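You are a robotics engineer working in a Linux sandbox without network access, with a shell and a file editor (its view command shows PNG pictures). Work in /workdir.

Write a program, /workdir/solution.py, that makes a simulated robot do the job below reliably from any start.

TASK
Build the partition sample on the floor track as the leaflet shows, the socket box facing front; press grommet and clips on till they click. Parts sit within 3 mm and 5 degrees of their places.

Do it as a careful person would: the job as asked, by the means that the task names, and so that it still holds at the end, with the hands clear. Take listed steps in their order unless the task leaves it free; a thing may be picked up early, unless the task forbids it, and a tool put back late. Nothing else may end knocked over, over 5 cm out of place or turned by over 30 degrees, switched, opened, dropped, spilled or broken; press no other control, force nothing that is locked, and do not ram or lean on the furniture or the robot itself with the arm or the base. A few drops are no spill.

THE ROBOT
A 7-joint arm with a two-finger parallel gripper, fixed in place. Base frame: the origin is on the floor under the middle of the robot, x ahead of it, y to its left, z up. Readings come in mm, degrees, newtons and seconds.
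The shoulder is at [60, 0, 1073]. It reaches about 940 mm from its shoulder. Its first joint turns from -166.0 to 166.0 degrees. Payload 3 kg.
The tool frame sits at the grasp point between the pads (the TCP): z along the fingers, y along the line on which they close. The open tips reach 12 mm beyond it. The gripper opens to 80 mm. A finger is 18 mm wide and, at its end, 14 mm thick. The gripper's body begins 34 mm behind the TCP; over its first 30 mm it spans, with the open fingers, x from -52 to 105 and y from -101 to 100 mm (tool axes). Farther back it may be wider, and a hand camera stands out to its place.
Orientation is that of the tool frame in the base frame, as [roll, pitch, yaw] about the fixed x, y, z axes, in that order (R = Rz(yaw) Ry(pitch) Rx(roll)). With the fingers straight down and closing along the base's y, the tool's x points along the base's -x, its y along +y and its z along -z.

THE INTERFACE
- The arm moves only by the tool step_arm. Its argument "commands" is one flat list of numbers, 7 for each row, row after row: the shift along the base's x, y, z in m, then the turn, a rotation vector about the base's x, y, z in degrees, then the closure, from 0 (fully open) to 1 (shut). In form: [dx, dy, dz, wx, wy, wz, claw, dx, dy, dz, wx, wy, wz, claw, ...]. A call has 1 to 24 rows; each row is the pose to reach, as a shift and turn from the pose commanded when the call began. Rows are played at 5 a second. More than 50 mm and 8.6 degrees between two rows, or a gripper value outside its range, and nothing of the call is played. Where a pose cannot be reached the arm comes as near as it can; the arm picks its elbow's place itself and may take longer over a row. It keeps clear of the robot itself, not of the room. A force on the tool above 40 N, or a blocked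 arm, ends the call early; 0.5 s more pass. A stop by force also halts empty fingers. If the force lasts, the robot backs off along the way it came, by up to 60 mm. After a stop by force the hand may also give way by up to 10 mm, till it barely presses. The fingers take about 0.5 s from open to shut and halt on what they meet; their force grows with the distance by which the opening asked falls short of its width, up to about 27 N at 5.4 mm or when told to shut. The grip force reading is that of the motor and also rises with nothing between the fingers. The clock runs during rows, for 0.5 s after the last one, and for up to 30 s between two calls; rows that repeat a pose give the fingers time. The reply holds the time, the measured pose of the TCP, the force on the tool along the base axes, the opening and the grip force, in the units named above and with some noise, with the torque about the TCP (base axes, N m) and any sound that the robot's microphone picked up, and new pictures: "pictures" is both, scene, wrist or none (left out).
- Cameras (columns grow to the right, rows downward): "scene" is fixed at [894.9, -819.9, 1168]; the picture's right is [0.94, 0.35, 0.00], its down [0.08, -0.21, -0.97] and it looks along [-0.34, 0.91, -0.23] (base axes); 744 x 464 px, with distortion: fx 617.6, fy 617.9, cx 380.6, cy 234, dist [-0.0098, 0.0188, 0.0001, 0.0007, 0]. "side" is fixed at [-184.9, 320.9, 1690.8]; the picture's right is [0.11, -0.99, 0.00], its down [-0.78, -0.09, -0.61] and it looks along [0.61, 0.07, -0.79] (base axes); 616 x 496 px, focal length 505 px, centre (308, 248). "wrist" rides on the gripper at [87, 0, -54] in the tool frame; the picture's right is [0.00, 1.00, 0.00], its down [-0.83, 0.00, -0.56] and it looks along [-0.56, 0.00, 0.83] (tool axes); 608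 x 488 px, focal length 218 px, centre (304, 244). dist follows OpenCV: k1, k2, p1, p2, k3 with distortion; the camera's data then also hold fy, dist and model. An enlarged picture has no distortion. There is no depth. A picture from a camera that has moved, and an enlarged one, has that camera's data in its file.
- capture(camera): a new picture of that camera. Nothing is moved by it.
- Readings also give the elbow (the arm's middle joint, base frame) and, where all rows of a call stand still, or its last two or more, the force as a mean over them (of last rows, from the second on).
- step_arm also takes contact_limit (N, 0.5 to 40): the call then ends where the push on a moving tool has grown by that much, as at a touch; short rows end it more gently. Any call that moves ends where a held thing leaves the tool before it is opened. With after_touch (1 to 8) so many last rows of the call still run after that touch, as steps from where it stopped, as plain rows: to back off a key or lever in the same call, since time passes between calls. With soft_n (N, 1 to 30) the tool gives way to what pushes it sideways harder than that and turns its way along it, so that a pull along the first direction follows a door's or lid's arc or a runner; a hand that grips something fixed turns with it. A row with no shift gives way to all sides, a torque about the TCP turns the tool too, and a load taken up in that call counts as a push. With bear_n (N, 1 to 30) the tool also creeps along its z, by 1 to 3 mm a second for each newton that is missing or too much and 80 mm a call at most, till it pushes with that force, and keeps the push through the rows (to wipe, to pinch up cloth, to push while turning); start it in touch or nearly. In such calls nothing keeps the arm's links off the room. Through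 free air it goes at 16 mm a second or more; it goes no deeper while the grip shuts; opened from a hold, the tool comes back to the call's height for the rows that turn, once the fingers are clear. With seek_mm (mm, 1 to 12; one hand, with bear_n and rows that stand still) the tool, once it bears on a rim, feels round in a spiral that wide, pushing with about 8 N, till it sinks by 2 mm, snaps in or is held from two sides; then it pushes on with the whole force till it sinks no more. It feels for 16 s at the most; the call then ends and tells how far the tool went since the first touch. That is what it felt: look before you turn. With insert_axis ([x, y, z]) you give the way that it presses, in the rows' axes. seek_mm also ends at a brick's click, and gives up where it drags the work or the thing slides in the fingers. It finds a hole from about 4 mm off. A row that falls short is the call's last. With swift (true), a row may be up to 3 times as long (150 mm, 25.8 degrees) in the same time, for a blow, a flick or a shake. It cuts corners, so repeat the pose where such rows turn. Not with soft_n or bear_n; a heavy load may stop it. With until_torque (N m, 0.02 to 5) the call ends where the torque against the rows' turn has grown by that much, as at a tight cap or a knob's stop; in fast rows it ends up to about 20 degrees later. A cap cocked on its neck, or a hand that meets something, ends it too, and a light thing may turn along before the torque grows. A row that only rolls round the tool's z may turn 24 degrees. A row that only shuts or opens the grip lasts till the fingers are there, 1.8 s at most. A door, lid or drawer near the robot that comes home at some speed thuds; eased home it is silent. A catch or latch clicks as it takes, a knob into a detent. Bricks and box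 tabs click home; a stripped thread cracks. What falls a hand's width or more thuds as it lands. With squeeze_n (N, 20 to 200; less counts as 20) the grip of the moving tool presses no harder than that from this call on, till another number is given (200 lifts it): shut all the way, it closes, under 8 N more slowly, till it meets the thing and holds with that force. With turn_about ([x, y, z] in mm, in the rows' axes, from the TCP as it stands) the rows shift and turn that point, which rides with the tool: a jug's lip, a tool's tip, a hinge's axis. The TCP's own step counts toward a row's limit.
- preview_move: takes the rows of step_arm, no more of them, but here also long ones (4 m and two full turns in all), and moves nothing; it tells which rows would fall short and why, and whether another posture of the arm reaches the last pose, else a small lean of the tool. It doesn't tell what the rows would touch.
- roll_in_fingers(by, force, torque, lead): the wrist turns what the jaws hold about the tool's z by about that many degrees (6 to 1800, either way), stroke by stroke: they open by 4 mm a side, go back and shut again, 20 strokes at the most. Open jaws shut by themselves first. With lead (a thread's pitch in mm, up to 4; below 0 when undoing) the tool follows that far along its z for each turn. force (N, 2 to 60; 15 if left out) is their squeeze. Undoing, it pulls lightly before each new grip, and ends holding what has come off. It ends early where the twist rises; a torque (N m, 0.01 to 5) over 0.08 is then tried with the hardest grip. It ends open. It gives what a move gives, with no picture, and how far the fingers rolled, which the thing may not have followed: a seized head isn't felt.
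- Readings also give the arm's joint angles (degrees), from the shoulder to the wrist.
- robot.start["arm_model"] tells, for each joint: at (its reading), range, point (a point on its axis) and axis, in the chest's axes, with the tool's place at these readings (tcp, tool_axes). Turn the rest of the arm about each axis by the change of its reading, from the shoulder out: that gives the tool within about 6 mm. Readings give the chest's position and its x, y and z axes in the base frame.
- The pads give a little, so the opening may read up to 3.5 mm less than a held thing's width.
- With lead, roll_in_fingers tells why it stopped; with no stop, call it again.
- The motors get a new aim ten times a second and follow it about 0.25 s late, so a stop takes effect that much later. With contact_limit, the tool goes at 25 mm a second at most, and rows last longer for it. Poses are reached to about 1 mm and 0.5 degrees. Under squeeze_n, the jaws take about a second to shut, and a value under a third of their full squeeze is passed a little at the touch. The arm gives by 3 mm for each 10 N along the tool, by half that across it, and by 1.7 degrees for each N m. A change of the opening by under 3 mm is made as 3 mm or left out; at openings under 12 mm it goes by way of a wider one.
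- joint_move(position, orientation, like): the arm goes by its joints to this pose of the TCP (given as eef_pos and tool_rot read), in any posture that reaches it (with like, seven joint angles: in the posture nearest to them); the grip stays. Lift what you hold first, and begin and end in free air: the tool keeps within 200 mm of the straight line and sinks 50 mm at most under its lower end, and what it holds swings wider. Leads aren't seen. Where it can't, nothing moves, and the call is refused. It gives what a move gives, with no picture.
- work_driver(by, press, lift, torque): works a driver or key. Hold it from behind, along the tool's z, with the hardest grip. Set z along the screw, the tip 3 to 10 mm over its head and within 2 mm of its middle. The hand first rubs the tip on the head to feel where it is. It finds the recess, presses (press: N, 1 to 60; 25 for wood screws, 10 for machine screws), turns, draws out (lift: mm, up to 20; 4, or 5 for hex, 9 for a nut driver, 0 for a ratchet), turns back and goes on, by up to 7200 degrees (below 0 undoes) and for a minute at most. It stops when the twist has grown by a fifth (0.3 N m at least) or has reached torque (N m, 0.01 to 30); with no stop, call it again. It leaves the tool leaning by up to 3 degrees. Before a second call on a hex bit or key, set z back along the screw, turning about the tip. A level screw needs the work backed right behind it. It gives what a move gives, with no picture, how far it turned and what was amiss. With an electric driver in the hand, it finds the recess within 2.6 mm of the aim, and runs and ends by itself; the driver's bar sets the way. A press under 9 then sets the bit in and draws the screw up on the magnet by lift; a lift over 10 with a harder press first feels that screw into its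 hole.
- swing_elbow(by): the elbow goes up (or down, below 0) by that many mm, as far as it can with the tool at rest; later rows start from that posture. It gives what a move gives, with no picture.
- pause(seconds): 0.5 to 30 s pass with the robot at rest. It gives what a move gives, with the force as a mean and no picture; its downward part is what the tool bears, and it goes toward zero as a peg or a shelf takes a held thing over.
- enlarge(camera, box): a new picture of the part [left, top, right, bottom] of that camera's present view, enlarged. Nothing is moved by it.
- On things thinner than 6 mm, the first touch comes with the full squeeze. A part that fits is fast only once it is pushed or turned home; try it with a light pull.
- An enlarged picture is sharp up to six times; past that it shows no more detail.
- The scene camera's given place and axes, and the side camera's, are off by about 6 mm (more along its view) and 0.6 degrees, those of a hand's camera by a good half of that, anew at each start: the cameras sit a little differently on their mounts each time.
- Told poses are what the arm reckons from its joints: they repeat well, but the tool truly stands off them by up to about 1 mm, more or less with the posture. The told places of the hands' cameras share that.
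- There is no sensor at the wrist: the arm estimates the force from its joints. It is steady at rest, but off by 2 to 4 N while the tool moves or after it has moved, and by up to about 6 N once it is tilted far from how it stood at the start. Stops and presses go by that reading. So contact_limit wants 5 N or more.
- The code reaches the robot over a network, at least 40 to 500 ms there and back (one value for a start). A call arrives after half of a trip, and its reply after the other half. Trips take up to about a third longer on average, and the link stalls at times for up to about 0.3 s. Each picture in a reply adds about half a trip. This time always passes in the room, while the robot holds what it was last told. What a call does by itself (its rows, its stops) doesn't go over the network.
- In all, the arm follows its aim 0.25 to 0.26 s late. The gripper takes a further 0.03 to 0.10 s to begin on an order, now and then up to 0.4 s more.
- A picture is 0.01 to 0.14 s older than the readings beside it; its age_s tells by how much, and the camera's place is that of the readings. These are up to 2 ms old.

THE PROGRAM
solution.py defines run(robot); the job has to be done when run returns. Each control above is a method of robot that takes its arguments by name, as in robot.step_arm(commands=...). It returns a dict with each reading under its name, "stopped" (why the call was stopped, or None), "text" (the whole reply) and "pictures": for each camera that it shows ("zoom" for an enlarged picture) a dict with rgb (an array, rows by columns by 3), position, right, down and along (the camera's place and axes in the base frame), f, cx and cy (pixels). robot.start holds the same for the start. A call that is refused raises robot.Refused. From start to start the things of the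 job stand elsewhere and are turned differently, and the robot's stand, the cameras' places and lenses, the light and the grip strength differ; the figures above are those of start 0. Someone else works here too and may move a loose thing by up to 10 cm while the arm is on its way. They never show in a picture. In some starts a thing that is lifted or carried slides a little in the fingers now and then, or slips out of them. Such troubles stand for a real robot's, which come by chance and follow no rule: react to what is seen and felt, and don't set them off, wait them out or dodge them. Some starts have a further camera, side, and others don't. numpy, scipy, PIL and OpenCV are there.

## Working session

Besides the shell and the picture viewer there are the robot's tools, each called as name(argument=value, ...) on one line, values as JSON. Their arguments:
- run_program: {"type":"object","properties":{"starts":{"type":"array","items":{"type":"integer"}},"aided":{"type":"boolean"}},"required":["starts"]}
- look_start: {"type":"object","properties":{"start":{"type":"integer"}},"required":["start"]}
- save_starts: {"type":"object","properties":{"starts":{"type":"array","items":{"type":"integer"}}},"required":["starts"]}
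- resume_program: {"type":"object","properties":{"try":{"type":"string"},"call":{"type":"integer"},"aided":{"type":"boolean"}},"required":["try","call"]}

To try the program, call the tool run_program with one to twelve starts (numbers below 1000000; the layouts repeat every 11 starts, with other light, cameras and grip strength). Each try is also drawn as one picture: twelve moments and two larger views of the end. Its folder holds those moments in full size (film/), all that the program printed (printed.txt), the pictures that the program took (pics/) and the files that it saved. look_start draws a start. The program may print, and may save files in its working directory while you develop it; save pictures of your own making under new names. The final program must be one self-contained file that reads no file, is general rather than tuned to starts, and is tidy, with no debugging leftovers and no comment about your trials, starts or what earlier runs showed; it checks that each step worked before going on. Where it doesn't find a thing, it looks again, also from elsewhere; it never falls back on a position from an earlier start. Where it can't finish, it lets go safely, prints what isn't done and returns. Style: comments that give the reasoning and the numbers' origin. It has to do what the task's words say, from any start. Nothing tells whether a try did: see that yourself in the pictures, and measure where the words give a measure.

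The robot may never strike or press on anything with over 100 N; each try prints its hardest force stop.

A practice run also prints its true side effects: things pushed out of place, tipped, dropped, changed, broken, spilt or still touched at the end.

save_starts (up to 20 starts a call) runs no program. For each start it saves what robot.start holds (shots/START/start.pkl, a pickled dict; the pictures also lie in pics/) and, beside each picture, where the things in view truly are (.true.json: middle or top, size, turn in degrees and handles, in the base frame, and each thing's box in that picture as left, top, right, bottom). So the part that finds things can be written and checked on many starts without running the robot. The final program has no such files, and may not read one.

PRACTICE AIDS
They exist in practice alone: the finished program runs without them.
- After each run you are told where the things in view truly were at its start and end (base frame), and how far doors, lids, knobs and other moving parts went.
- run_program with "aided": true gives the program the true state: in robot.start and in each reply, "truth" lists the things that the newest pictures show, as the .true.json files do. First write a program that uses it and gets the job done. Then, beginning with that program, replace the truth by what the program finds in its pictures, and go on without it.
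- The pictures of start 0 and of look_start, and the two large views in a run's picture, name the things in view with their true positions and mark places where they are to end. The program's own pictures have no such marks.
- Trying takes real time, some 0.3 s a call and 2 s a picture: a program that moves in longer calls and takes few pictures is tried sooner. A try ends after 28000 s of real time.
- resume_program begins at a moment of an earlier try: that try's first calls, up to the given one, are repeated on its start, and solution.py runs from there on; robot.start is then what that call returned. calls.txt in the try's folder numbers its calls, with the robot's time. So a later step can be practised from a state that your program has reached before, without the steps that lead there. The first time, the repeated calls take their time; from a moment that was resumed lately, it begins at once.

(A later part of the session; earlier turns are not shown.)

```bash
cd /workdir && cat src/d_view.py src/e_find.py
```

```text
# ---------------------------------------------------------------------------
# Seeing: a shape's edges are laid over the pictures and moved till they match.
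# ---------------------------------------------------------------------------


def camera_of(picture):
    pose = shift(*picture['position'])
    axes = np.array([picture[k] for k in ('right', 'down', 'along')]).T
    pose[:3, :3] = Rotation.from_matrix(axes).as_matrix()
    return pose


class Mount:
    """How the hand camera truly sits against its told pose: a shift and a rotation vector."""

    def __init__(self):
        self.six = np.zeros(6)
        self.spread = np.r_[[4.0] * 3, [np.radians(0.4)] * 3]     # from the data sheet
        self.tint = np.zeros(3)         # the bench's colour in its pictures


class View:
    """One picture by the hand camera, with the tool's pose and the opening at that time."""

    def __init__(self, picture, mount, tool, width):
        self.rgb = np.ascontiguousarray(picture['rgb'])
        self.f, self.centre = picture['f'], np.array([picture['cx'], picture['cy']])
        self.told = camera_of(picture)
        self.mount, self.tool, self.width = mount, tool, width
        self.nudge = np.zeros(3)        # how far the arm truly stood off its reckoning
        self.hand = hand_at(tool, width)[:2]

    def image(self):
        """The logarithm makes an edge in shadow count like one in the light."""
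        return np.log(self.rgb.astype(np.float32) + 25)

    def grain(self):
        """The picture's noise, as the typical slope left after smoothing."""
        slope = np.diff(cv2.GaussianBlur(self.image, (0, 0), 1.2), axis=1)
        return float(np.median(np.linalg.norm(slope, axis=2)))

    @property
    def camera(self):
        return shift(*self.nudge) @ self.told @ twist(self.mount.six)

    def project(self, points):
        """Pixel places (0, 0 is the middle of the first pixel) and depths."""
        local = apply(inv(self.camera), points)
        depth = local[..., 2]
        return self.centre - 0.5 + self.f * local[..., :2] / np.maximum(depth, 1e-3)[..., None], depth

    def inside(self, pixels, margin=2):
        rows, columns = self.rgb.shape[:2]
        return ((pixels >= margin) & (pixels <= (columns - 1 - margin, rows - 1 - margin))).all(-1)

    def shows(self, points, things):
        """Which of these points are in the picture and hidden neither by things nor by the hand."""
        pixels, depth = self.project(points)
        seen = (depth > 20) & self.inside(pixels, 4)
        seen[seen] = ~self.hidden(points[seen], things, -0.3)
        seen[seen] = ~self.hidden(points[seen], self.hand, 1.5)
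        return seen

    def hidden(self, points, things, grow):
        """Which points have one of these things between them and the camera."""
        eye = self.camera[:3, 3]
        out = np.zeros(len(points), bool)
        rays = unit(points - eye)
        for thing in things if len(points) else ():
            pose = thing.pose_in(self)
            to = apply(pose, thing.shape.middle) - eye
            near = (np.linalg.norm(np.cross(rays, to), axis=1) < thing.shape.radius + abs(grow)) & ~out
            if near.any():
                back = inv(pose)
                out[near] = thing.shape.cut(apply(back, eye), apply(back, points[near]), grow) < 1
        return out


def read(image, pixels):
    """The picture's values at these places (rows by columns by 2), interpolated."""
    pixels = pixels.astype(np.float32)
    return cv2.remap(image, pixels[..., 0], pixels[..., 1], cv2.INTER_LINEAR, borderMode=cv2.BORDER_REPLICATE)


class Trace:
    """The picture's edges that lie within reach (mm) of a thing's own edges, looked for across them."""

    def __init__(self, thing, view, others, reach):
        self.thing, self.view = thing, view
        pose = thing.pose_in(view)
        eye = apply(inv(pose), view.camera[:3, 3])
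        local, along, line = thing.shape.edges(eye)
        points = apply(pose, local)
        pixels, depth = view.project(points)
        tangent = view.project(apply(pose, local + along))[0] - pixels
        scale = view.f / np.maximum(depth, 1)
        # An edge that points at the camera has no direction in the picture.
        keep = np.linalg.norm(tangent, axis=1) > 0.2 * scale
        keep[keep] = view.shows(points[keep], [])
        keep[keep] = thing.shape.faces_eye(eye, local[keep])
        self.offered = int(keep.sum())
        keep[keep] = ~view.hidden(points[keep], [o for o in others if o is not thing], -0.3)
        self.local, self.line, self.pixels, self.scale = local[keep], line[keep], pixels[keep], scale[keep]
        self.count = int(keep.sum())
        if not self.count:
            return
        tangent = unit(tangent[keep])
        self.normal = tangent[:, ::-1] * (-1, 1)
        half = int(np.clip(reach * np.median(self.scale), 2, 80)) + 3
        across = np.arange(-half, half + 1.0)
        profile = np.mean([read(view.image, (self.pixels + step * tangent)[:, None]
                                + across[:, None] * self.normal[:, None]) for step in range(-3, 4)], axis=0)
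        # The logarithm tells an edge's strength, but would put its place too far on the dark side.
        strength, slope = (np.linalg.norm(ndimage.gaussian_filter1d(values, 0.9, axis=1, order=1), axis=2)
                           for values in (profile, np.exp(profile)))
        left, mid, right = slope[:, :-2], slope[:, 1:-1], slope[:, 2:]
        floor = max(0.008, 2.2 * view.grain)
        strength = strength[:, 1:-1] * ((mid > left) & (mid >= right) & (strength[:, 1:-1] > floor))
        place = across[1:-1] + 0.5 * (left - right) / np.minimum(left - 2 * mid + right, -1e-9)
        best = np.argsort(-strength, axis=1)[:, :4 + half // 8]
        strength = np.take_along_axis(strength, best, 1)
        self.offsets = np.take_along_axis(place, best, 1)
        self.trust = strength ** 2 / (strength ** 2 + (2 * floor) ** 2)

    def match(self, slack):
        """For each point: the miss (mm) to the likeliest edge, its weight, and the point in the camera's frame."""
        view = self.view
        seen = apply(inv(view.camera) @ self.thing.pose_in(view), self.local)
        pixels = view.centre - 0.5 + view.f * seen[:, :2] / seen[:, 2:]
        misses = (self.offsets - ((pixels - self.pixels) * self.normal).sum(1)[:, None]) / self.scale[:, None]
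        slack = np.maximum(slack, 0.8 / self.scale)[:, None]
        weights = self.trust * np.exp(-0.5 * np.minimum((misses / slack) ** 2, 60))
        best = weights.argmax(1)[:, None]
        return np.take_along_axis(misses, best, 1)[:, 0], np.take_along_axis(weights, best, 1)[:, 0], seen

    def slopes(self, seen):
        """How a shift of each point, in the camera's frame, moves it across its edge."""
        return np.c_[self.normal, -(self.normal * seen[:, :2]).sum(1) / seen[:, 2]]


Agreement = collections.namedtuple('Agreement', 'share count offered')


def agreement(thing, views, others=(), slack=0.5):
    """The share of a thing's visible edges that the pictures bear out, how many points
    were judged, and how many would have been without the others in the way."""
    traces = [Trace(thing, view, others, 2 * slack) for view in views]
    count = sum(t.count for t in traces)
    share = float(sum(t.match(slack)[1].sum() for t in traces if t.count)) / max(count, 1)
    return Agreement(share, count, sum(t.offered for t in traces))


def search(thing, axes, moves, views, others=(), reach=15.0, slack=0.8):
    """Tries many moves of a thing at once (poses in axes) and makes the best, or among equals the shortest."""
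    score = -0.002 * np.linalg.norm(moves[:, :3, 3], axis=1)
    for view in views:
        trace = Trace(thing, view, others, reach)
        some = np.arange(0, trace.count, 1 + trace.count // 150)
        if not trace.count:
            continue
        poses = inv(view.camera) @ thing.pose_in(view) @ axes @ moves @ inv(axes)
        seen = trace.local[some] @ poses[:, :3, :3].transpose(0, 2, 1) + poses[:, None, :3, 3]
        pixels = view.centre - 0.5 + view.f * seen[..., :2] / np.maximum(seen[..., 2:], 1)
        across = ((pixels - trace.pixels[some]) * trace.normal[some]).sum(-1)
        misses = (trace.offsets[some] - across[..., None]) / trace.scale[some, None] / slack
        score += (trace.trust[some] / (1 + misses ** 2)).max(-1).mean(-1)
    thing.pose = moved(thing.pose, axes, moves[np.argmax(score)])


def fit(jobs, views, others=(), slacks=(2.0, 1.0, 0.5, 0.25), mount=None, wobble=0.0):
    """Moves things till their edges lie on those in the pictures.

    jobs: (thing, frame, spread): the thing may shift along and turn about the axes of frame
    (given in the thing's own), by about spread (three mm, three degrees).
    With mount, the camera's seat is fitted too; wobble (mm) lets each view stand off its told place."""
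    spread = [np.r_[s[:3], np.radians(s[3:])] for _, _, s in jobs]
    spread = np.concatenate(spread + [mount.spread if mount else np.zeros(6), np.full(3 * len(views), wobble)])
    stiffness = 1 / np.maximum(spread, 1e-7) ** 2
    state = np.zeros(len(spread))
    seat = 6 * len(jobs)
    if mount:
        state[seat:seat + 6] = mount.six
    if wobble:
        state[seat + 6:] = np.concatenate([v.nudge for v in views])
    for slack in slacks:
        traces = [(j, k, Trace(job[0], v, others, 2.5 * slack))
                  for j, job in enumerate(jobs) for k, v in enumerate(views)]
        for _ in range(4):
            if wobble:       # a view that stands far off was matched wrongly and must not drag the others
                stiffness[seat + 6:] = 1 / (wobble ** 2 + np.repeat([v.nudge @ v.nudge / 3 for v in views], 3))
            normal, pull = np.diag(stiffness), -stiffness * state
            for j, k, trace in traces:
                if not trace.count:
                    continue
                thing, axes, _ = jobs[j]
                miss, weight, seen = trace.match(slack)
                slope = trace.slopes(seen)
                camera = trace.view.camera
                own = slope @ (inv(camera) @ thing.pose_in(trace.view) @ axes)[:3, :3]
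                rows = np.c_[own, np.cross(apply(inv(axes), trace.local), own),
                             -slope, -np.cross(seen, slope), -(slope @ camera[:3, :3].T) * (not thing.held)]
                index = np.r_[6 * j + np.arange(6), seat + np.arange(6), seat + 6 + 3 * k + np.arange(3)]
                # Neighbouring points share their errors: about 15 mm of edge make one measurement.
                weight = weight * thing.shape.spacing / 15 / np.maximum(0.5 * slack, 0.4 / trace.scale) ** 2
                normal[np.ix_(index, index)] += rows.T @ (rows * weight[:, None])
                pull[index] += rows.T @ (weight * miss)
            step = np.linalg.solve(normal, pull)
            state += step
            for j, (thing, axes, _) in enumerate(jobs):
                thing.pose = moved(thing.pose, axes, twist(step[6 * j:6 * j + 6]))
            if mount:
                mount.six = state[seat:seat + 6].copy()
            for k, view in enumerate(views if wobble else ()):
                view.nudge = state[seat + 6 + 3 * k:][:3].copy()


# ---------------------------------------------------------------------------
# Finding a part without knowing where it is. The pictures are laid flat at the
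# height of its top edges, where they agree only on what really is that high.
# ---------------------------------------------------------------------------

DIRECTIONS = 12


def streak(angle):
    """A filter for edges that run this way: a slope across them, a mean along them."""
    y, x = np.mgrid[-4:5, -4:5]
    along, across = x * np.cos(angle) + y * np.sin(angle), y * np.cos(angle) - x * np.sin(angle)
    kernel = across * np.exp(-0.5 * (across / 0.8) ** 2 - 0.5 * (along / 2) ** 2)
    return (kernel / (kernel * across).sum()).astype(np.float32)


STREAKS = [streak(np.pi * k / DIRECTIONS) for k in range(DIRECTIONS)]


def streaks(image):
    """For each direction, how clearly (0 to 1) an edge runs that way. A speck has edges every way, which cancel."""
    slopes = [cv2.filter2D(image, -1, kernel) for kernel in STREAKS]
    slopes = np.sqrt([np.einsum('ijk,ijk->ij', s, s) for s in slopes])
    slopes = np.maximum(0, slopes - np.roll(slopes, DIRECTIONS // 2, 0) - 0.008)
    return slopes / (slopes + 0.04)


def edge_maps(views, things, grid, cell):
    """For each direction, how clearly (0 to 255) the views show an edge at each point of a level grid."""
    total = np.zeros((DIRECTIONS,) + grid.shape[:2], np.float32)
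    count = np.full(grid.shape[:2], 0.4, np.float32)        # so that what only one view shows counts less
    for view in views:
        coarse = grid[::4, ::4]
        seen = view.shows(coarse.reshape(-1, 3), things).reshape(coarse.shape[:2])
        seen = seen.repeat(4, 0).repeat(4, 1)[:len(grid), :grid.shape[1]]
        if seen.sum() < 100:
            continue
        part = ndimage.find_objects(seen.astype(int))[0]
        pixels, depth = view.project(grid[part])
        blur = 0.4 * cell * view.f / np.median(depth[seen[part]])
        for k, edges in enumerate(streaks(read(cv2.GaussianBlur(view.image, (0, 0), max(blur, 0.3)), pixels))):
            total[k][part] += cv2.dilate(edges, np.ones((3, 3))) * seen[part]
        count[part] += seen[part]
    return (255 * total / count).astype(np.uint8)


def stencil(shape, rest):
    """The level edges of a shape at rest that show from above: points, and their directions (radians)."""
    eye = apply(inv(rest), (0, 0, 3000))
    local, along, _ = shape.edges(eye)
    points, along = apply(rest, local), along @ rest[:3, :3].T
    keep = (shape.cut(eye, local, -0.12) >= 1) & (np.abs(along[:, 2]) < 0.2)
    points, along = points[keep], along[keep]
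    points[:, 2] = 3 * np.round((points[:, 2] - points[:, 2].max()) / 3) + points[:, 2].max()
    heights, counts = np.unique(points[:, 2], return_counts=True)
    keep = np.flatnonzero(np.isin(points[:, 2], heights[counts > 0.3 * counts.max()]))
    keep = keep[np.linspace(0, len(keep) - 1, min(len(keep), 56)).astype(int)]
    return points[keep], np.arctan2(along[keep, 1], along[keep, 0])


def scan(shape, rest, views, things, floor, half, most):
    """The poses at which a shape best matches the views. It rests on the level pose floor,
    within half (x, y) of its origin, turned any way."""
    points, angles = stencil(shape, rest)
    radius = np.linalg.norm(points[:, :2], axis=1).max()
    cell = np.clip(radius / 55, 1.6, 4)
    rim = int(radius / cell) + 2
    nx, ny = (int(h / cell) for h in half)
    xs, ys = np.meshgrid(np.arange(-nx - rim, nx + rim + 1) * cell, np.arange(-ny - rim, ny + rim + 1) * cell)
    maps = {z: edge_maps(views, things, apply(floor, np.dstack([xs, ys, z + 0 * xs])), cell) for z in set(points[:, 2])}
    best = np.zeros((2 * ny + 1, 2 * nx + 1), np.uint16)
    best_yaw = np.zeros(best.shape)
    for yaw in np.linspace(0, 360, max(48, int(np.pi * radius / cell)), endpoint=False):
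        cells = np.round(apply(turn('z', yaw), points)[:, :2] / cell).astype(int) + rim
        ways = np.round((angles + np.radians(yaw)) * DIRECTIONS / np.pi).astype(int) % DIRECTIONS
        score = np.zeros_like(best)
        for (x, y), way, z in zip(cells, ways, points[:, 2]):
            score += maps[z][way, y:y + 2 * ny + 1, x:x + 2 * nx + 1]
        best_yaw[score > best] = yaw
        np.maximum(best, score, out=best)
    peaks = np.argwhere((best == ndimage.maximum_filter(best, 7)) & (best > 10 * len(points)))
    peaks = peaks[np.argsort(-best[tuple(peaks.T)].astype(int))[:most]]
    return [floor @ shift((x - nx) * cell, (y - ny) * cell) @ turn('z', best_yaw[y, x]) @ rest for y, x in peaks]


def hues(values, mount):
    """A picture's values in the terms of Kind.colour."""
    return (values - mount.tint) @ np.array([[1, 0, 0], [-1, -1, 1], [0, 1, 0]])


def colours(points, views, things):
    """The colours that the views show at these points."""
    found = [np.zeros((0, 3))]
    for view in views:
        seen = points[view.shows(points, things)]
        if len(seen):
            found.append(hues(read(view.image, view.project(seen)[0][None])[0], view.mount))
    return np.vstack(found)


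def resemblance(seen, colour):
    """1 for the same colour. Shade changes the brightness much, and a strong colour more than a pale one."""
    hue = 0.07 + 0.22 * np.hypot(*colour[:2])
    return np.exp(-0.5 * (((seen - colour) / (hue, hue, 0.45)) ** 2).sum(-1))


def likeness(part, views, others):
    """The share of a part's outline that is filled with its own colour."""
    if part.kind.colour is None:
        return 1.0
    seen = colours(apply(part.pose, part.shape.inner), views, [o for o in others if o is not part])
    return float(resemblance(seen, part.kind.colour).sum() / (len(seen) + 1))


def worth(part, views, others, slack=0.7):
    """How well the views bear a part out. Where it is nearly hidden, chance can match what is left."""
    share, count, offered = agreement(part, views, others, slack)
    return share * min(1, count / (0.3 * offered + 15)) * min(1, 0.4 + 2 * likeness(part, views, others))


# Chance matches score under the first figure, a part that is there mostly over the second.
DOUBTFUL, SURE = 0.42, 0.6


def level_axes(thing):
    """The room's axes at a thing's middle, in its own frame."""
    return inv(thing.pose) @ shift(*thing.middle)


def seat(part, views, others, reach=4.0):
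    """Fits a part that stands on something level, within reach (mm) of where it is thought to be."""
    steps = np.linspace(-reach, reach, 9)
    moves = np.array([shift(x, y) @ turn('z', np.degrees(arc / part.shape.radius))
                      for x, y, arc in block(steps, steps, steps)])
    search(part, level_axes(part), moves, views, others, 2 * reach, reach / 5)
    fit([(part, level_axes(part), (2, 2, 0.3, 0.02, 0.02, 2))], views, others, (1.2, 0.8, 0.4))


def locate(part, views, others):
    """Fits a part that may sit on something, askew or too high; False if the views don't bear it out."""
    others = [other for other in others if other is not part]
    tips = np.degrees(np.linspace(-14, 14, 15) / max(part.shape.radius, 40))     # its ends by 14 mm either way
    moves = np.array([shift(z=lift) @ turn('xy', (a, b)) for lift, a, b in block(range(0, 25, 2), tips, tips)])
    options = [Thing(part.shape, shift(z=lift) @ part.pose) for lift in (0, 0, 0, 5, 10, 20)]
    search(options[0], np.eye(4), moves, views, others, 30, 1.5)
    for k, option in enumerate(options):
        fit([(option, level_axes(option), (3, 3, 3, 3, 3, 3))], views, others, (6, 4)[:2 * (k > 1)] + (2, 1, 0.5, 0.25))
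    shares = [agreement(option, views, others, 0.7).share - 0.002 * apart(part.pose, option.pose)[0] for option in options]
    part.pose = options[np.argmax(shares)].pose
    return max(shares) > DOUBTFUL + 0.05


def lugs_show(box, views, others):
    """Only the brass lugs in its open face tell a box's front; they are yellow where its back is blue."""
    seen = colours(apply(box.pose, block(both(30.5), [-23.5], (37, 40, 43))), views, others + [box])
    return np.clip((0.3 - seen[:, 1]) / 0.2, -1, 1).sum() / 4


def turn_right_way(part, views, others):
    """Most parts look nearly the same turned end for end. Picks the way that fits, and says
    by how much it is better: 2 and more is clear."""
    ways = [Thing(part.shape, pose) for pose in (part.pose, moved(part.pose, level_axes(part), HALF_Z))]
    if part.kind is PINK or any(apart(part.pose @ twin, ways[1].pose)[1] < 5 for twin in part.kind.twins):
        return np.inf
    if part.kind is BOX:
        lead = lugs_show(ways[0], views, others) - lugs_show(ways[1], views, others)
    else:
        scores = [agreement(way, views, others, 0.7) for way in ways]
        lead = (scores[0].share - scores[1].share) * np.sqrt(scores[0].count)
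    part.pose = ways[int(lead < 0)].pose
    return abs(lead)


def has_room(part, things):
    """False for a part that would cut through a known thing, or share its edges with one of its kind."""
    alike = [Thing(t.shape.core, t.pose) for t in things if t.shape is part.shape]
    return clearance([part], things, -4) >= -4 and clearance([Thing(part.shape.hull, part.pose)], alike, 0) >= 0


def hunt(kind, rests, views, things, floor, half, wanted=1):
    """Parts of a kind that the views seem to show clear of the known things, the surest first."""
    hopes = []
    for rest in rests:
        parts = (Part(kind, pose) for pose in scan(kind.shape, rest, views, things, floor, half, 300))
        parts = (part for part in parts if likeness(part, views, things) > 0.08 and has_room(part, things))
        hopes += [(worth(part, views, things, 1.5), part) for part in itertools.islice(parts, 20 + 10 * wanted)]
    hopes = [part for _, part in sorted(hopes, key=lambda hope: -hope[0])[:2 + 3 * wanted]]
    for part in hopes:
        seat(part, views, things, max(5, part.shape.radius / 16))
        turn_right_way(part, views, things)
        seat(part, views, things)
    found = []
    for score, part in sorted([(worth(part, views, things), part) for part in hopes], key=lambda hope: -hope[0]):
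        if has_room(part, things + found):
            trace('hunt', kind.name, '%.2f' % score, part.middle, 'like %.2f' % likeness(part, views, things))  # DEV
            if score > DOUBTFUL:
                found.append(part)
    return found


NUDGES = np.array([shift(*way) for way in block(np.arange(-12, 13, 1.5), np.arange(-12, 13, 1.5), range(-12, 13, 4))])


def calibrate(base, views, others, mount, height=None):
    """Fits the camera's seat, and the floor track with it; height is the plate's, if it has been felt.
    The track has many parallel edges, so each view is first matched by itself; then they are drawn together."""
    views = [view for view in views if agreement(base, [view], others).count > 200]
    base.pose = shift(z=(height or base.pose[2, 3]) - base.pose[2, 3]) @ base.pose
    job = base, np.eye(4), (8, 8, 0.02 if height else 8, 0.005, 0.005, 3)
    for _ in range(2):
        for view in views:
            alone = Thing(base.shape, base.pose)
            search(alone, np.eye(4), NUDGES, [view], others, 16, 1.2)
            view.nudge = view.nudge + base.pose[:3, 3] - alone.pose[:3, 3]
        fit([job], views, others, (1.5, 1), mount, 4)
        fit([job], views, others, (1, 0.7), mount, 1)
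        for view in views:
            view.nudge = np.zeros(3)
        fit([job], views, others, (3, 2, 1, 0.5, 0.25), mount, 0.4)


def turn_to_front(base, views, others):
    """The plate is the same at both sides but for the word FRONT, which makes its patch uneven."""
    word = block(np.arange(-26, 26, 1.3), (-64, -61.5, -59), [0.2])
    ways = [base.pose, base.pose @ HALF_Z]
    patches = [[colours(apply(way, word), [view], others + [base])[:, 2] for view in views] for way in ways]
    uneven = [np.median([patch.std() for patch in side if len(patch) > 80] or [0.08]) for side in patches]
    trace('front', uneven)  # DEV
    base.pose = ways[int(np.argmax(uneven))]
```

```bash
cd /workdir && cat src/e_tumble.py src/g_survey.py
```

```text
# ---------------------------------------------------------------------------
# Finding a part that has fallen and may lean on something, any way round. A swarm
# of poses is scored on blurred pictures; the best breed as the pictures sharpen.
# ---------------------------------------------------------------------------

OUTLOOKS = unit(np.array([way for way in itertools.product(range(-2, 3), repeat=3) if np.abs(way).max() == 2]))
BREEDING = (10, 500, 10), (5, 150, 10), (2, 50, 8)        # the blur in pixels (about mm), the poses kept, the rounds


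@functools.lru_cache(maxsize=None)
def sketches(shape):
    """From each outlook: 36 points on the edges that show, and a second point 1 mm along the edge from each."""
    found = []
    for eye in shape.middle + 400 * OUTLOOKS:
        local, along, _ = shape.edges(eye)
        seen = np.flatnonzero(shape.faces_eye(eye, local) & (np.abs((unit(local - eye) * along).sum(1)) < 0.95))
        seen = seen[np.linspace(0, len(seen) - 1, 36).astype(int)]
        found.append(np.vstack([local[seen], local[seen] + along[seen]]))
    return np.array(found, np.float32)


class Glimpse:
    """What a view shows of a kind of part: its colour, and the edges beside that colour."""

    def __init__(self, kind, view, things):
        self.shape, self.view = kind.shape, view
        colour = resemblance(hues(cv2.GaussianBlur(view.image, (0, 0), 1.5), view.mount), kind.colour).astype(np.float32)
        gate = np.minimum(1, 0.1 + 2 * cv2.dilate(colour, np.ones((9, 9))))
        # The hand, the leaflet's drawings and known parts of much the same colour would draw the swarm.
        alike = [t for t in things if isinstance(t, Part) and t.kind.colour and resemblance(np.array(t.kind.colour), kind.colour) > 0.3]
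        for thing in alike + view.hand + [t for t in things if t.shape is LEAFLET.shape]:
            for solid in thing.shape.solids:
                pixels, depth = view.project(apply(thing.pose, solid))
                if depth.min() > 10:
                    outline = cv2.convexHull(pixels.round().astype(np.int32))
                    cv2.fillConvexPoly(colour, outline, 0)
                    cv2.polylines(gate, [outline], True, 0.1, 5)
                    if thing not in alike:
                        cv2.fillConvexPoly(gate, outline, 0.1)
        self.colour, self.edges = colour, streaks(view.image) * gate
        self.spread = self.filled = None

    def blur(self, reach):
        """Lets each edge count for about reach pixels round it, and for the next directions."""
        beside = np.maximum(np.roll(self.edges, 1, 0), np.roll(self.edges, -1, 0))
        spread = np.maximum(self.edges, np.float32(np.exp(-1.5 / reach)) * beside)
        for layer, _ in itertools.product(spread, range(2 * reach)):
            np.maximum(layer, np.float32(np.exp(-1 / reach)) * cv2.dilate(layer, np.ones((3, 3))), out=layer)
        self.spread = np.pad(spread, ((0, 0), (1, 1), (1, 1)))
        self.filled = np.pad(cv2.GaussianBlur(self.colour, (0, 0), reach / 2), 1)

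    def cells(self, pixels):
        """Rows and columns in a picture with a rim of one pixel, which stands for all that is outside."""
        return tuple(np.clip(pixels[..., 1 - k] + 1, 0, size + 1).astype(int) for k, size in enumerate(self.colour.shape))

    def score(self, poses):
        view, poses = self.view, (inv(self.view.camera) @ poses).astype(np.float32)
        eyes = -np.einsum('nij,ni->nj', poses[:, :3, :3], poses[:, :3, 3]) - self.shape.middle

        def pixels(local):
            seen = local @ poses[:, :3, :3].transpose(0, 2, 1) + poses[:, None, :3, 3]
            return np.float32(view.centre) + np.float32(view.f) * seen[..., :2] / np.maximum(seen[..., 2:], 1)

        points, ahead = np.split(pixels(sketches(self.shape)[(eyes @ OUTLOOKS.T).argmax(1)]), 2, axis=1)
        ways = np.round(heading((ahead - points).T).T * DIRECTIONS / 180).astype(int) % DIRECTIONS
        inner = self.shape.inner[np.linspace(0, len(self.shape.inner) - 1, 16).astype(int)].astype(np.float32)
        return self.spread[(ways, *self.cells(points))].mean(1) + 0.3 * self.filled[self.cells(pixels(inner))].mean(1)


def swarm(kind, views, things, floor, half, last):
    """The poses at which a kind of part best matches the views: one swarm within half (mm) of
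    floor's origin, and one that starts straight under the pose that the part had last."""
    shape, random = kind.shape, np.random.default_rng(0)
    glimpses = [Glimpse(kind, view, things) for view in views]

    def stir(poses, way, angle):
        """Random moves about the middle; none ends in the bench."""
        moves = np.tile(np.eye(4), (len(poses), 1, 1))
        size = random.uniform(0.2, 1, (len(poses), 1))
        moves[:, :3, :3] = Rotation.from_rotvec(random.normal(0, angle, (len(poses), 3)) * size, degrees=True).as_matrix()
        moves[:, :3, 3] = random.normal(0, way, (len(poses), 3)) * size
        poses = poses @ shift(*shape.middle) @ moves @ shift(*-shape.middle)
        poses[:, 2, 3] -= np.minimum(0, (poses[:, 2, :3] @ shape.corners.T).min(1) + poses[:, 2, 3] - floor[2, 3])
        return poses

    def score(poses):
        return np.concatenate([sum(g.score(some) for g in glimpses) for some in np.array_split(poses, 1 + len(poses) // 2000)])

    def breed(poses, reach, count, rounds):
        scores = score(poses)
        poses, scores = poses[np.argsort(-scores)[:count]], np.sort(scores)[::-1][:count]
        for _ in range(rounds):
            young = stir(poses.repeat(3000 // count, 0), reach, np.degrees(1.3 * reach / shape.radius))
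            marks = score(young).reshape(count, -1)
            better = marks.max(1) > scores
            poses[better] = young.reshape(count, -1, 4, 4)[better, marks.argmax(1)[better]]
            scores[better] = marks.max(1)[better]
        return poses[np.argsort(-scores)]

    # The first starts where the views agree on the part's colour and on edges.
    spots = apply(floor, block(range(-half, half, 8), range(-half, half, 8), range(8, 180, 8)))
    chance = np.ones(len(spots))
    for g in glimpses:
        pixels, depth = g.view.project(spots)
        sign = cv2.GaussianBlur(g.colour + g.edges.max(0), (0, 0), 0.25 * shape.radius * g.view.f / np.median(depth))
        chance *= np.pad(sign, 1, constant_values=2 * np.median(sign))[g.cells(pixels)] ** (6 / len(views))
    poses = np.tile(np.eye(4), (30000, 1, 1))
    poses[:, :3, :3] = Rotation.random(len(poses), random).as_matrix()
    poses[:, :3, 3] = random.choice(spots, len(poses), p=chance / chance.sum())
    swarms = [stir(poses @ shift(*-shape.middle), 4, 1)]
    if last is not None:
        fallen = np.array([shift(z=z) @ last for z in np.linspace(floor[2, 3] - last[2, 3] - 30, 0, 100)])
        swarms.append(stir(fallen.repeat(100, 0), 25, 12))
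    for stage in BREEDING:
        for g in glimpses:
            g.blur(stage[0])
        swarms = [breed(poses, *stage) for poses in swarms]
    return [pose for poses in swarms for pose in distinct(kind, poses)[:3]]


def distinct(kind, poses):
    """These poses but for those that are much like an earlier one, whichever way round."""
    found = []
    for pose in poses:
        ways = [pose @ way @ twin for way in kind.lookalikes for twin in kind.twins]
        if all(np.linalg.norm(apply(way - other, kind.shape.corners), axis=1).max() > 12 for way in ways for other in found):
            found.append(pose)
    return found


def lies_on(part, things, bench):
    """False for a part that would hang in the air, or be sunk in the bench or in something."""
    return abs(min(lowest([part]) - bench, clearance([part], things, 6))) < 4.5


def fit_freely(part, views, others, bench):
    """Fits a part that may lie any way and picks which way round, as turn_right_way does."""
    options = [Part(part.kind, part.pose @ way) for way in part.kind.lookalikes]
    for option in options:
        fit([(option, shift(*part.shape.middle), (4, 4, 4, 5, 5, 5))], views, others, (3, 2, 1.2, 0.7, 0.4))
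    seen = [agreement(option, views, others, 0.7) for option in options]
    merits = np.array([one.share * np.sqrt(seen[0].count) + 2 * lies_on(option, others, bench) for one, option in zip(seen, options)])
    if part.kind is BOX:
        merits += [np.clip(lugs_show(option, views, others), -1.5, 1.5) for option in options]
    part.pose = options[merits.argmax()].pose
    return np.inf if part.kind is PINK or len(merits) == 1 else merits.max() - np.sort(merits)[-2]


def hunt_fallen(kind, views, things, floor, half, last):
    """Parts of a kind, in any pose, that the views seem to show clear of the known things, the surest first."""
    parts = [Part(kind, pose) for pose in distinct(kind, swarm(kind, views, things, floor, half, last))]
    for part in parts:
        fit_freely(part, views, things, floor[2, 3])
    scores = [worth(part, views, things) * has_room(part, things) for part in parts]
    trace('fallen', kind.name, [(round(worth(part, views, things), 2), round(clearance([part], things, 6)), round(lowest([part]) - floor[2, 3]), part.middle.round()) for part in parts])  # DEV
    return [parts[i] for i in np.argsort(scores)[::-1] if scores[i] > DOUBTFUL]


# ---------------------------------------------------------------------------
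# Looking over the bench, at first and whenever something isn't where it was.
# ---------------------------------------------------------------------------

FIELD = 660.0, 350.0     # how far along and across the floor track parts are looked for: the whole bench
# How the kit comes laid out, the plainest parts first. Any other way of lying is tried after these.
LAID_OUT = {GREEN: shift(z=SHELF), PINK: shift(z=SHELF), HEAD: np.eye(4), WOOL: np.eye(4), BOX: np.eye(4),
            CONDUIT: shift(z=SHELF), STUD: np.eye(4), CLIP: CLIP.resting(turn('y', 90)), GROMMET: np.eye(4)}


def outline(*things, margin=8.0):
    """Points that a picture of these things has to take in."""
    return np.vstack([apply(t.pose, block(*zip(t.shape.low - margin, t.shape.high + margin))) for t in things])


class Surveyor(Mover):

    def __init__(self, robot):
        super().__init__(robot)
        self.base = self.home = None     # the floor track, and its pose as first measured
        self.built = {}                  # the parts that are in, by the name of their place
        self.lost = []                   # the kinds of the parts that are missing, and where they were last
        self.trodden = None              # corners of the rectangle in which things have stood, in the track's frame

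    def loose(self):
        return [part for part in self.parts if part is not self.held and part not in self.built.values()]

    def look(self, target, points, sides):
        """Pictures of these points. Each side is a turn from the way that the arm reaches, a lean and a distance."""
        outward = heading(target - self.chain.shoulder)
        return [self.arm.photo(points) for turned, lean, distance in sides
                if self.turn_to(target, outward + turned, lean, distance)]

    def far_side(self):
        """Across the floor track, away from the robot."""
        floor = self.floor()
        return floor[:3, 1] * np.sign(floor[:3, 1] @ (floor[:3, 3] - self.chain.shoulder))

    def sweep_bench(self, turned=0.0):
        """Pictures in a zigzag along the bench, so that each spot is seen from several places."""
        views, floor, back = [], self.floor(), self.far_side()
        for k, along in enumerate(np.linspace(-430, 430, 6)):
            target = apply(floor, (along, 0, PLATE)) + 60 * (-1) ** k * back
            if self.turn_to(target, heading(back) + turned * (-1) ** k, (20, 0)[k % 2], 440):
                views.append(self.arm.photo(apply(floor, block((along - 200, along + 200), both(240), (0, 120)))))
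        return views

    def floor(self):
        return self.base.pose @ shift(z=-PLATE)

    def find_track(self):
        """The fixed camera is aimed at the work, so the search begins on its axis."""
        scene = camera_of(self.arm.robot.start['pictures']['scene'])
        aim = scene[:3, 3] + scene[:3, 2] * (BENCH + 110 - scene[2, 3]) / scene[2, 2] - self.chain.shoulder
        for swing, reach in [(0, np.clip(np.hypot(*aim[:2]), 400, 700))] + [(a, 520) for a in (25, -25, 60, -60, 100, -100)]:
            spot = shift(*self.chain.shoulder[:2], BENCH) @ turn('z', heading(aim) + swing) @ shift(reach)
            views = self.look(spot[:3, 3], None, [(0, 0, 480)])
            for base in hunt(BASE, [shift(z=PLATE)], views, [], spot, (450, 450)):
                if worth(base, views, []) > 0.55:
                    return base, views
        raise Trouble('the floor track was not found')

    def find_leaflet(self, views):
        """It is the tallest thing on the bench, so the hand stays high till it is found. Its plain outline
        is easily matched by chance; the real one scores 0.8. The search begins behind the floor track."""
        for along, across in ((0, 300), (-400, 300), (400, 300), (-550, 0), (550, 0)):
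            target = apply(self.floor(), (along, 0, 140)) + across * self.far_side()
            views += self.look(target, None, [(30, -20, 480), (-30, -20, 480)])
            for sheet in hunt(LEAFLET, [np.eye(4)], views, self.fixtures, self.floor(), (FIELD[0], FIELD[1] + 100), 3):
                if worth(sheet, views, self.fixtures) > 0.68:
                    self.fixtures.append(sheet)
                    self.tallest = SHELF + GREEN.shape.high[2]
                    return

    def survey(self):
        """Finds the floor track, the leaflet and all the parts, and calibrates the hand camera; returns its views."""
        arm = self.arm
        arm.opening = 0.0                # shut fingers hide the least
        self.base, views = self.find_track()
        self.fixtures.append(self.base)
        views += self.sweep_bench()
        arm.mount.tint = np.median(np.vstack([view.image[::8, ::8].reshape(-1, 3) for view in views]), axis=0)
        calibrate(self.base, views, [], arm.mount)
        self.find_leaflet(views)
        # Views from all round, near and far, tell the camera's shift from its turn.
        views += self.look(self.base.pose[:3, 3], outline(self.base), [
            (0, -20, 330), (-90, 35, 260), (-90, -20, 420), (90, -20, 330), (90, 35, 420), (0, 30, 260)])
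        calibrate(self.base, views, self.fixtures, arm.mount)
        turn_to_front(self.base, views, self.fixtures)
        self.home, self.bench = self.base.pose, self.floor()[2, 3]
        trace('calibrated', self.home[:3, 3], heading(self.home[:3, 0]), six(twist(arm.mount.six)), agreement(self.base, views))  # DEV
        for sheet in self.things([self.base]):
            seat(sheet, views, self.fixtures, 12)
            self.fixtures.append(Thing(PROP, sheet.pose))
        for kind, rest in LAID_OUT.items():
            wanted = sum(place.kind is kind for place in PLACES)
            missing = wanted - self.gather(kind, wanted, [rest], views, self.floor(), FIELD)
            self.lost += [(kind, None)] * missing
        feet = [thing for thing in self.things() if thing.shape not in (GREEN.shape, PINK.shape)]
        feet = np.vstack([apply(inv(self.home) @ thing.pose, thing.shape.corners)[:, :2] for thing in feet])
        self.trodden = feet.min(0), feet.max(0)
        return views

    def gather(self, kind, wanted, rests, views, floor, half):
        """Takes up to wanted parts that the views show into the list of known things; returns how many."""
        count = 0
        for part in hunt(kind, rests, views, self.things(), floor, half, wanted):
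            if count < wanted and self.inspect(part, views):
                count += 1
                self.parts.append(part)
                if lowest([part]) > self.bench + SHELF / 2:
                    self.note_support(part, views)
                trace('found', kind.name, part.middle, heading(part.pose[:3, 0]), part.pose[2, :3])  # DEV
        return count

    def inspect(self, part, views):
        """Looks closer, from side after side, till it is clear that a part is there and which way round."""
        others, close = self.things(), []
        for turned in (0, 70, -70, 140, None):
            lead = turn_right_way(part, views + close, others) if part.kind is not PINK else np.inf
            score = worth(part, close or views, others)
            trace('inspect', part.kind.name, '%.2f lead %.1f' % (score, lead), [v.number for v in close])  # DEV
            if score > SURE and lead > 2 or turned is None or len(close) > 1 and lead > 2:
                return score > DOUBTFUL + 0.05
            close += self.look(part.middle, outline(part, margin=20), [(turned, -5, 270)])
            seat(part, views + close, others)

    def note_support(self, part, views):
        """A board stands in the rack, the conduit in its holder; the hand has to keep off these too."""
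        if part.kind is CONDUIT:
            spot = shift(*part.middle[:2], self.bench)
            self.fixtures += hunt(HOLDER, [np.eye(4)], views, self.fixtures, spot, (6, 6))[:1]
        elif part.kind in BOARDS:
            self.fixtures.append(Thing(RACK, part.pose))
        if part.kind is PINK and part.pose[:3, 0] @ self.home[:3, 0] < 0:
            part.pose = part.pose @ HALF_Z       # it looks the same both ways; leave it as it stands

    def forget(self, part):
        """The part no longer counts as built in."""
        self.built = {name: other for name, other in self.built.items() if other is not part}

    def lose(self, part):
        self.lost.append((part.kind, apply(self.arm.pose, part.middle) if part.held else part.middle))
        self.parts.remove(part)
        self.forget(part)
        if part is self.held:
            self.held = None

    def review(self, views):
        """Checks that the loose parts in these views still stand where they did; False if one doesn't."""
        others, still = self.things(), True
        for part in self.loose():
            seen = agreement(part, views, others, 1.0)
            if seen.count > max(40, 0.5 * seen.offered, 0.2 * len(part.shape.marks)) and seen.share < DOUBTFUL:
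                seat(part, views, others, 6)
                trace('review', part.kind.name, seen, worth(part, views, others), [v.number for v in views])  # DEV
                if worth(part, views, others) < DOUBTFUL + 0.05:
                    self.lose(part)
                    still = False
        return still

    def find_lost(self):
        """Looks for each missing part near where it was, and then over the whole bench."""
        while self.lost:
            kind, last = self.lost[0]
            rests = [kind.resting(rest) for rest in kind.rests] + [LAID_OUT[kind]] * (kind in (GREEN, PINK, CONDUIT))
            views, found = [], False
            if last is not None:
                spot = shift(*last[:2], self.bench)
                views = self.look(spot[:3, 3], apply(spot, drum(200, (0, 130))), [(0, 20, 400), (60, -5, 400), (-60, -5, 400)])
                self.review(views)
                found = self.gather(kind, 1, rests, views, spot, (220, 220))
            if not found:
                views += self.sweep_bench(50)
                self.review(views)
                found = self.gather(kind, 1, rests, views, self.floor(), FIELD)
            if not found:
                raise Trouble('the %s was not found' % kind.name)
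            self.lost.pop(0)
```

```bash
cd /workdir && cat src/f_arm.py src/g_moves.py
```

```text
# ---------------------------------------------------------------------------
# The arm: its geometry, and the calls that move it.
# ---------------------------------------------------------------------------


def pointing_down(yaw, lean=0.0):
    """A tool whose camera looks toward yaw; lean above 0 lifts the camera and steepens its view."""
    return turn('z', yaw) @ np.diag([-1.0, 1, -1, 1]) @ turn('y', lean)


class Chain:
    """The joints as the robot describes them; all methods work on many postures at once."""

    def __init__(self, start):
        model = start['arm_model']
        chest = shift(*start['chest position'])
        chest[:3, :3] = np.array(start['chest axes']).T
        self.at = np.array(model['at'])
        self.points = apply(chest, model['point'])
        self.axes = unit(np.array(model['axis']) @ chest[:3, :3].T)
        self.tool = shift(*model['tcp'])
        self.tool[:3, :3] = Rotation.from_matrix(np.array(model['tool_axes']).T).as_matrix()
        self.tool = chest @ self.tool
        self.shoulder = self.points[0]
        # The robot picks its own elbow, so leave it room at every stop and count on plain postures only: the elbow
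        # up, short of the stretched arm (fourth joint at 27), and the wrist not flipped over (sixth joint at 0).
        self.low, self.high = (np.array(model['range']) + (9, -9)).T
        self.low[2:6], self.high[[2, 4]] = (-30, 36, -90, 10), (30, 90)
        wrist = apply(inv(self.tool), self.points[4])
        self.wrist_aside, self.wrist_back = np.hypot(*wrist[:2]), -wrist[2]
        self.span = np.linalg.norm(self.forward(self.low[None])[1][0, 4] - self.shoulder)

    def may_reach(self, poses):
        """A quick test that sorts out tool poses whose wrist lies beyond the stretched arm."""
        to = self.shoulder - poses[:, :3, 3] + self.wrist_back * poses[:, :3, 2]
        along = (to * poses[:, :3, 2]).sum(1)
        return np.hypot(np.linalg.norm(np.cross(to, poses[:, :3, 2]), axis=1) - self.wrist_aside, along) < self.span

    def forward(self, joints):
        """The tool's poses, and the joints' points and axes."""
        n = len(joints)
        pose = np.tile(np.eye(4), (n, 1, 1))
        points, axes = np.zeros((n, 7, 3)), np.zeros((n, 7, 3))
        for i, angle in enumerate(np.radians(joints - self.at).T):
            points[:, i] = pose[:, :3, :3] @ self.points[i] + pose[:, :3, 3]
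            axes[:, i] = pose[:, :3, :3] @ self.axes[i]
            cross = np.cross(np.eye(3), self.axes[i])
            step = np.tile(np.eye(4), (n, 1, 1))
            step[:, :3, :3] += np.sin(angle)[:, None, None] * cross + (1 - np.cos(angle))[:, None, None] * (cross @ cross)
            step[:, :3, 3] = self.points[i] - step[:, :3, :3] @ self.points[i]
            pose = pose @ step
        return pose @ self.tool, points, axes

    def solve(self, goals, near=None, leeway=0.0):
        """Postures with the elbow up for these tool poses, and which of them are reached.
        leeway: how many degrees of the room at the stops may be used."""
        goals, low, high = np.array(goals), self.low - leeway, self.high + leeway
        if near is None:
            wrist = goals[:, :3, 3] - 200 * goals[:, :3, 2] - self.shoulder
            azimuth = heading(wrist.T)
            roll = (azimuth - heading(goals[:, :3, 1].T) + 90 + 225) % 360 - 225
            joints = np.tile([0.0, 15, 0, 105, 0, 60, 0], (len(goals), 1))
            joints[:, 0], joints[:, 6] = azimuth, roll
        else:
            joints = np.array(np.broadcast_to(near, (len(goals), 7)), float)
        for step in range(45):
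            joints = np.clip(joints, low, high)
            poses, points, axes = self.forward(joints)
            # A radian of turn counts like 300 mm of way.
            error = np.c_[goals[:, :3, 3] - poses[:, :3, 3], 300 * Rotation.from_matrix(
                goals[:, :3, :3] @ poses[:, :3, :3].transpose(0, 2, 1)).as_rotvec()]
            slopes = np.concatenate([np.cross(axes, poses[:, None, :3, 3] - points), 300 * axes], 2)
            ease = np.zeros_like(joints)
            if step < 30:
                ease[:, 2] = -0.3 * joints[:, 2]
                ease += 0.3 * (np.clip(joints, self.low + 15, self.high - 15) - joints)
            ease = np.radians(ease)
            rest = error - np.einsum('nj,njk->nk', ease, slopes)
            share = np.linalg.solve(slopes.transpose(0, 2, 1) @ slopes + 100 * np.eye(6), rest[..., None])
            change = np.degrees(ease + (slopes @ share)[..., 0])
            joints = joints + change / np.maximum(1, np.abs(change).max(1, keepdims=True) / 25)
        return np.clip(joints, low, high), np.linalg.norm(error, axis=1) < 1

    def strain(self, joints):
        """0 for an easy posture, about 1 for each joint at its stop."""
        room = np.minimum(joints - self.low, self.high - joints)
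        return (np.clip(1 - room / 25, 0, 1) ** 2).sum(-1) + (joints[..., 4] / 120) ** 2

    def forearm(self, joints):
        """Middles of balls of 58 mm that hold the forearm. It bows out to the side toward the wrist."""
        _, points, axes = self.forward(np.atleast_2d(joints))
        return np.stack([points[:, 4] + share * (points[:, 3] - points[:, 4]) + side * axes[:, 5]
                         for share in (0, 0.15, 0.3, 0.5, 0.75) for side in (-75, 0, 75)], 1)


class Arm:
    """Moves are given from the measured pose, so a call that stopped short leaves no error behind."""

    def __init__(self, robot):
        self.robot = robot
        self.chain = Chain(robot.start)
        self.mount = Mount()
        self.opening = 80.0
        self.clicks = 0
        self.note(robot.start)
        self.lens = robot.start['pictures']['wrist']
        self.seat = inv(self.pose) @ camera_of(self.lens)

    def note(self, reply):
        self.pose = shift(*reply['eef_pos'])
        self.pose[:3, :3] = Rotation.from_euler('xyz', reply['tool_rot'], degrees=True).as_matrix()
        self.joints = np.array(reply['joint angles'])
        self.width, self.squeeze = reply['width'], reply['grasp_force']
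        self.force, self.torque = np.array(reply['wrist_force']), np.array(reply['ft_torque'])
        self.stopped = reply['stopped']
        self.text = reply['text']
        self.clicks += any(word in str(reply.get('heard')) for word in ('snap', 'click'))
        trace('reply', {k: v for k, v in reply.items() if k not in KNOWN and v})  # DEV
        return reply

    def follow(self, poses, **options):
        """Plays these tool poses as rows; False if the robot stopped on the way."""
        poses = list(poses)
        if poses and (np.array(apart(self.pose, poses[0])) > (45, 8)).any():
            poses[:1] = straight(self.pose, poses[0], 10)
        while poses:
            rows, start = [], self.pose
            for pose in poses[:24]:
                rows += list((pose[:3, 3] - start[:3, 3]) / 1000)
                rows += list(Rotation.from_matrix(pose[:3, :3] @ start[:3, :3].T).as_rotvec(degrees=True))
                rows.append(1 - self.opening / 80)
            poses = poses[24:]
            self.note(self.robot.step_arm(commands=[float(v) for v in rows], **options))
            if self.stopped or 'out of reach' in self.text:
                return False
        return True

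    def line(self, goal, step=25.0, **options):
        """Goes straight to a pose, by step mm a row."""
        return self.follow(straight(self.pose, goal, step), **options)

    def feel(self, goal, step=4.0, limit=8.0):
        """Goes straight to a pose unless it touches something. The force reading wanders by 4 N."""
        return self.line(goal, step, contact_limit=limit)

    def lift_elbow(self):
        """The robot lets its elbow sink sideways as the wrist turns, which costs reach."""
        if abs(self.joints[2]) > 25:
            self.note(self.robot.swing_elbow(by=200))

    def settle(self, goal, within=0.2):
        """Takes out the last half millimetre that a move leaves."""
        for _ in range(3):
            way, angle = apart(self.pose, goal)
            if (way < within and angle < 0.15) or not self.line(goal):
                break

    def grip(self, opening):
        self.opening = float(np.clip(opening, 0, 80))
        self.follow([self.pose] * 3)

    def rest(self):
        """Lets the arm come to rest and returns the mean force on it."""
        self.note(self.robot.pause(seconds=0.5))
        return self.force

    def imagine(self, tool, width=None):
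        """The view that the hand camera would have from a tool pose, without a picture."""
        camera = tool @ self.seat
        picture = dict(self.lens, position=camera[:3, 3], right=camera[:3, 0], down=camera[:3, 1], along=camera[:3, 2])
        return View(picture, self.mount, tool, self.width if width is None else width)

    def photo(self, points=None):
        """A picture by the hand camera, enlarged to these points or else whole."""
        rows, columns = self.lens['rgb'].shape[:2]
        size = np.array([columns, rows])
        low, span = np.zeros(2), size
        if points is not None:
            pixels = np.clip(self.imagine(self.pose).project(points)[0], 0, size)
            # Enlarging is sharp up to six times; the margin covers the camera's seat.
            span = size * np.clip(((np.ptp(pixels, axis=0) + 14) / size).max(), 1 / 6, 1)
            low = np.clip((pixels.min(0) + pixels.max(0) - span) / 2, 0, size - span)
        reply = self.robot.enlarge(camera='wrist', box=[int(v) for v in np.r_[low, low + span]])
        view = View(reply['pictures']['zoom'], self.mount, self.pose, self.width)
        keep(view, reply)  # DEV
        return view


# ---------------------------------------------------------------------------
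# Moving about the bench without touching anything.
# ---------------------------------------------------------------------------

BENCH = 740.0            # a workbench's usual height; it is measured with the floor track
SHELF = 8.0              # the rack and the holder carry their parts this high over the bench
LEEWAY = 5.0             # degrees by which a move may come nearer to the joints' stops than a plan
# The robot's own column, and the mast on the back corner of its stand.
STAND = Thing(Shape([drum(105, (740, 1170), 60, 0), drum(30, (740, 1800), -165, 170)]), np.eye(4))


class Trouble(Exception):
    """A step that didn't work out; the job looks again and goes on from what it sees."""


class Mover:
    """Knows what stands on the bench and takes the hand, and what it holds, round it."""

    def __init__(self, robot):
        self.arm = Arm(robot)
        self.chain = self.arm.chain
        self.bench = BENCH
        self.tallest = LEAFLET.shape.high[2] + 15        # how high a thing may stand of which nothing is known
        self.fixtures = []       # the floor track, the leaflet, the rack and the holder
        self.parts = []
        self.held = None

    def things(self, but=()):
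        return [t for t in self.fixtures + self.parts if t is not self.held and t not in but]

    def moving(self, tool):
        """The hand and its load with the tool at this pose."""
        return hand_at(tool, self.arm.width) + ([Thing(self.held.shape, tool @ self.held.pose)] if self.held else [])

    def arm_room(self, joints, things):
        """The gap between the forearm and these things or the bench."""
        balls = self.chain.forearm(joints).reshape(-1, 3)
        gaps = [t.shape.gap(apply(inv(t.pose), balls)).min() for t in things]
        return min(gaps + [balls[:, 2].min() - self.bench]) - 58

    def room(self, poses, joints, enough=25.0):
        """The smallest gap along a way. Loose things may have been moved since they were
        seen, so all that moves should also stay over the tallest of them."""
        things = self.things()
        least = min(enough, self.arm_room(joints, things))
        for pose in poses:
            moving = self.moving(pose)
            least = min(clearance(moving, things + [STAND], least), max(lowest(moving) - self.bench - self.tallest + 15, 8))
        return least

    def sweep(self, start, end, joints, end_joints):
        """Tool poses along which the joints turn evenly; that way the wrist unwinds as it must."""
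        poses = self.chain.forward(np.linspace(joints, end_joints, 100))[0]
        # Rows of 32 mm or 7 degrees at most, shorter at both ends so that the load isn't jerked.
        steps = [max(way / 32, angle / 7, 1e-6) for way, angle in map(apart, poses[:-1], poses[1:])]
        done = np.r_[0, np.cumsum(steps)]
        n = int(done[-1]) + 3
        pace = np.minimum(1, np.minimum(np.arange(1, n + 1), np.arange(n, 0, -1)) / 3)
        shares = np.interp(np.cumsum(pace) / pace.sum() * done[-1], done, np.linspace(0, 1, 100))
        joints = joints + np.outer(shares, end_joints - joints)
        # The model is a millimetre off; blend that out so that both ends are exact.
        first, last = inv(poses[0]) @ start, inv(poses[-1]) @ end
        poses = self.chain.forward(joints)[0]
        return [pose @ between(first, last, share) for pose, share in zip(poses, shares)], joints

    def ascent(self, pose, height, near=None, step=20.0):
        """The way from a pose up till all that moves is this high over the bench, and the posture at its
        top. It leads straight up as far as the arm can; then it veers, turns or rights the tool as needed."""
        inward, place = unit((self.chain.shoulder - pose[:3, 3]) * (1, 1, 0)), shift(*pose[:3, 3])
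        upright = place @ pointing_down(heading(pose[:3, 1]) - 90)
        turns = [pose, between(pose, upright, 0.5), upright] + [place @ turn('z', a) @ inv(place) @ pose for a in both(25)]
        turns = [shift(z=max(0, self.bench + height - lowest(self.moving(turned)))) @ turned for turned in turns]
        tops = [shift(*inward * way) @ turned for turned in turns for way in (0, 15, 30, 60, 120, 200, -40)]
        knees = [between(pose, tops[0], share) for share in np.linspace(1, 0, 8)]
        joints, reached = self.chain.solve(tops + knees, near, LEEWAY)
        for i in np.flatnonzero(reached[:len(tops)]):
            knee = knees[np.argmax(np.r_[reached[len(tops):-1], True])]
            return [pose] + straight(pose, knee, step) + straight(knee, tops[i], step), joints[i]
        return None

    def way(self, goal, joints, height):
        """Up to a height, across, and down: the room that it leaves and its three legs."""
        arm = self.arm
        start = self.ascent(arm.pose, height, arm.joints) if height else ([arm.pose], arm.joints)
        end = self.ascent(goal, height, joints) if height else ([goal], joints)
        if not start or not end:
            return -1, None
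        up, down = start[0][1:], end[0][-2::-1]
        across, postures = self.sweep(start[0][-1], end[0][-1], start[1], end[1])
        things = self.things() + [STAND]
        if any(clearance(self.moving(pose), things, 2) < 0 for pose in up + down[:-1]):
            return -1, None
        return self.room(across, postures), (up, across, down)

    def travel(self, goal):
        """Takes the tool to a pose in free air by the lowest way that is clear. Where the
        robot can't follow that way, it goes on by another one."""
        arm = self.arm
        joints, reached = self.chain.solve([goal], leeway=LEEWAY)
        heights = [0, 165, 195, 230, 290, 370] if reached[0] else []
        for _ in range(3):
            best = -1, None, None
            for height in heights:
                room, legs = self.way(goal, joints[0], height)
                if room > best[0] + 2:
                    best = room, legs, height
                if room >= 24:
                    break
            if best[0] < 3:
                break
            up, across, down = best[1]
            heights.remove(best[2])
            if arm.follow(up + across):
                arm.lift_elbow()
                if down or apart(arm.pose, goal)[0] > 1.5:
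                    arm.follow(down or [goal])
            trace('travel', len(up), len(across), len(down), 'room %.0f' % best[0], arm.joints)  # DEV
            if arm.stopped:
                raise Trouble('the arm was stopped on its way')
            if max(apart(arm.pose, goal)) < 4:
                return
        raise Trouble('there is no way to a pose')

    def rise(self, height):
        """Goes up till all that moves is this high over the bench, or as far as the arm can."""
        arm = self.arm
        way = self.bench + height - lowest(self.moving(arm.pose))
        if way > 1:
            up = self.ascent(arm.pose, height, arm.joints, 12)
            arm.follow(up[0][1:] if up else straight(arm.pose, shift(z=way) @ arm.pose, 12))

    def facing(self, target, yaw, lean, distance):
        """The tool pose that has target 14 degrees above the picture's middle, well clear of the fingers."""
        pose = pointing_down(yaw, lean)
        return shift(*target - apply(pose @ self.arm.seat, distance * unit(np.array([0, -0.25, 1])))) @ pose

    def turn_to(self, target, yaw, lean, distance):
        """Brings the camera to face target, as near to this yaw and lean as is easy; False if it can't."""
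        tries = np.array(list(itertools.product(range(-180, 180, 15), range(-30, 41, 10), (1, 1.3))))
        poses = [self.facing(target, yaw + turned, leant, distance * farther) for turned, leant, farther in tries]
        joints, reached = self.chain.solve(poses)
        cost = np.abs(tries[:, 0]) / 45 + np.abs(tries[:, 1] - lean) / 12 + 4 * tries[:, 2] + self.chain.strain(joints)
        good = (i for i in np.argsort(cost) if reached[i] and self.room([poses[i]], joints[i]) >= 24)
        for i in itertools.islice(good, 0, 12, 4):
            with contextlib.suppress(Trouble):
                self.travel(poses[i])
                self.arm.rest()
                return True
        return False
```

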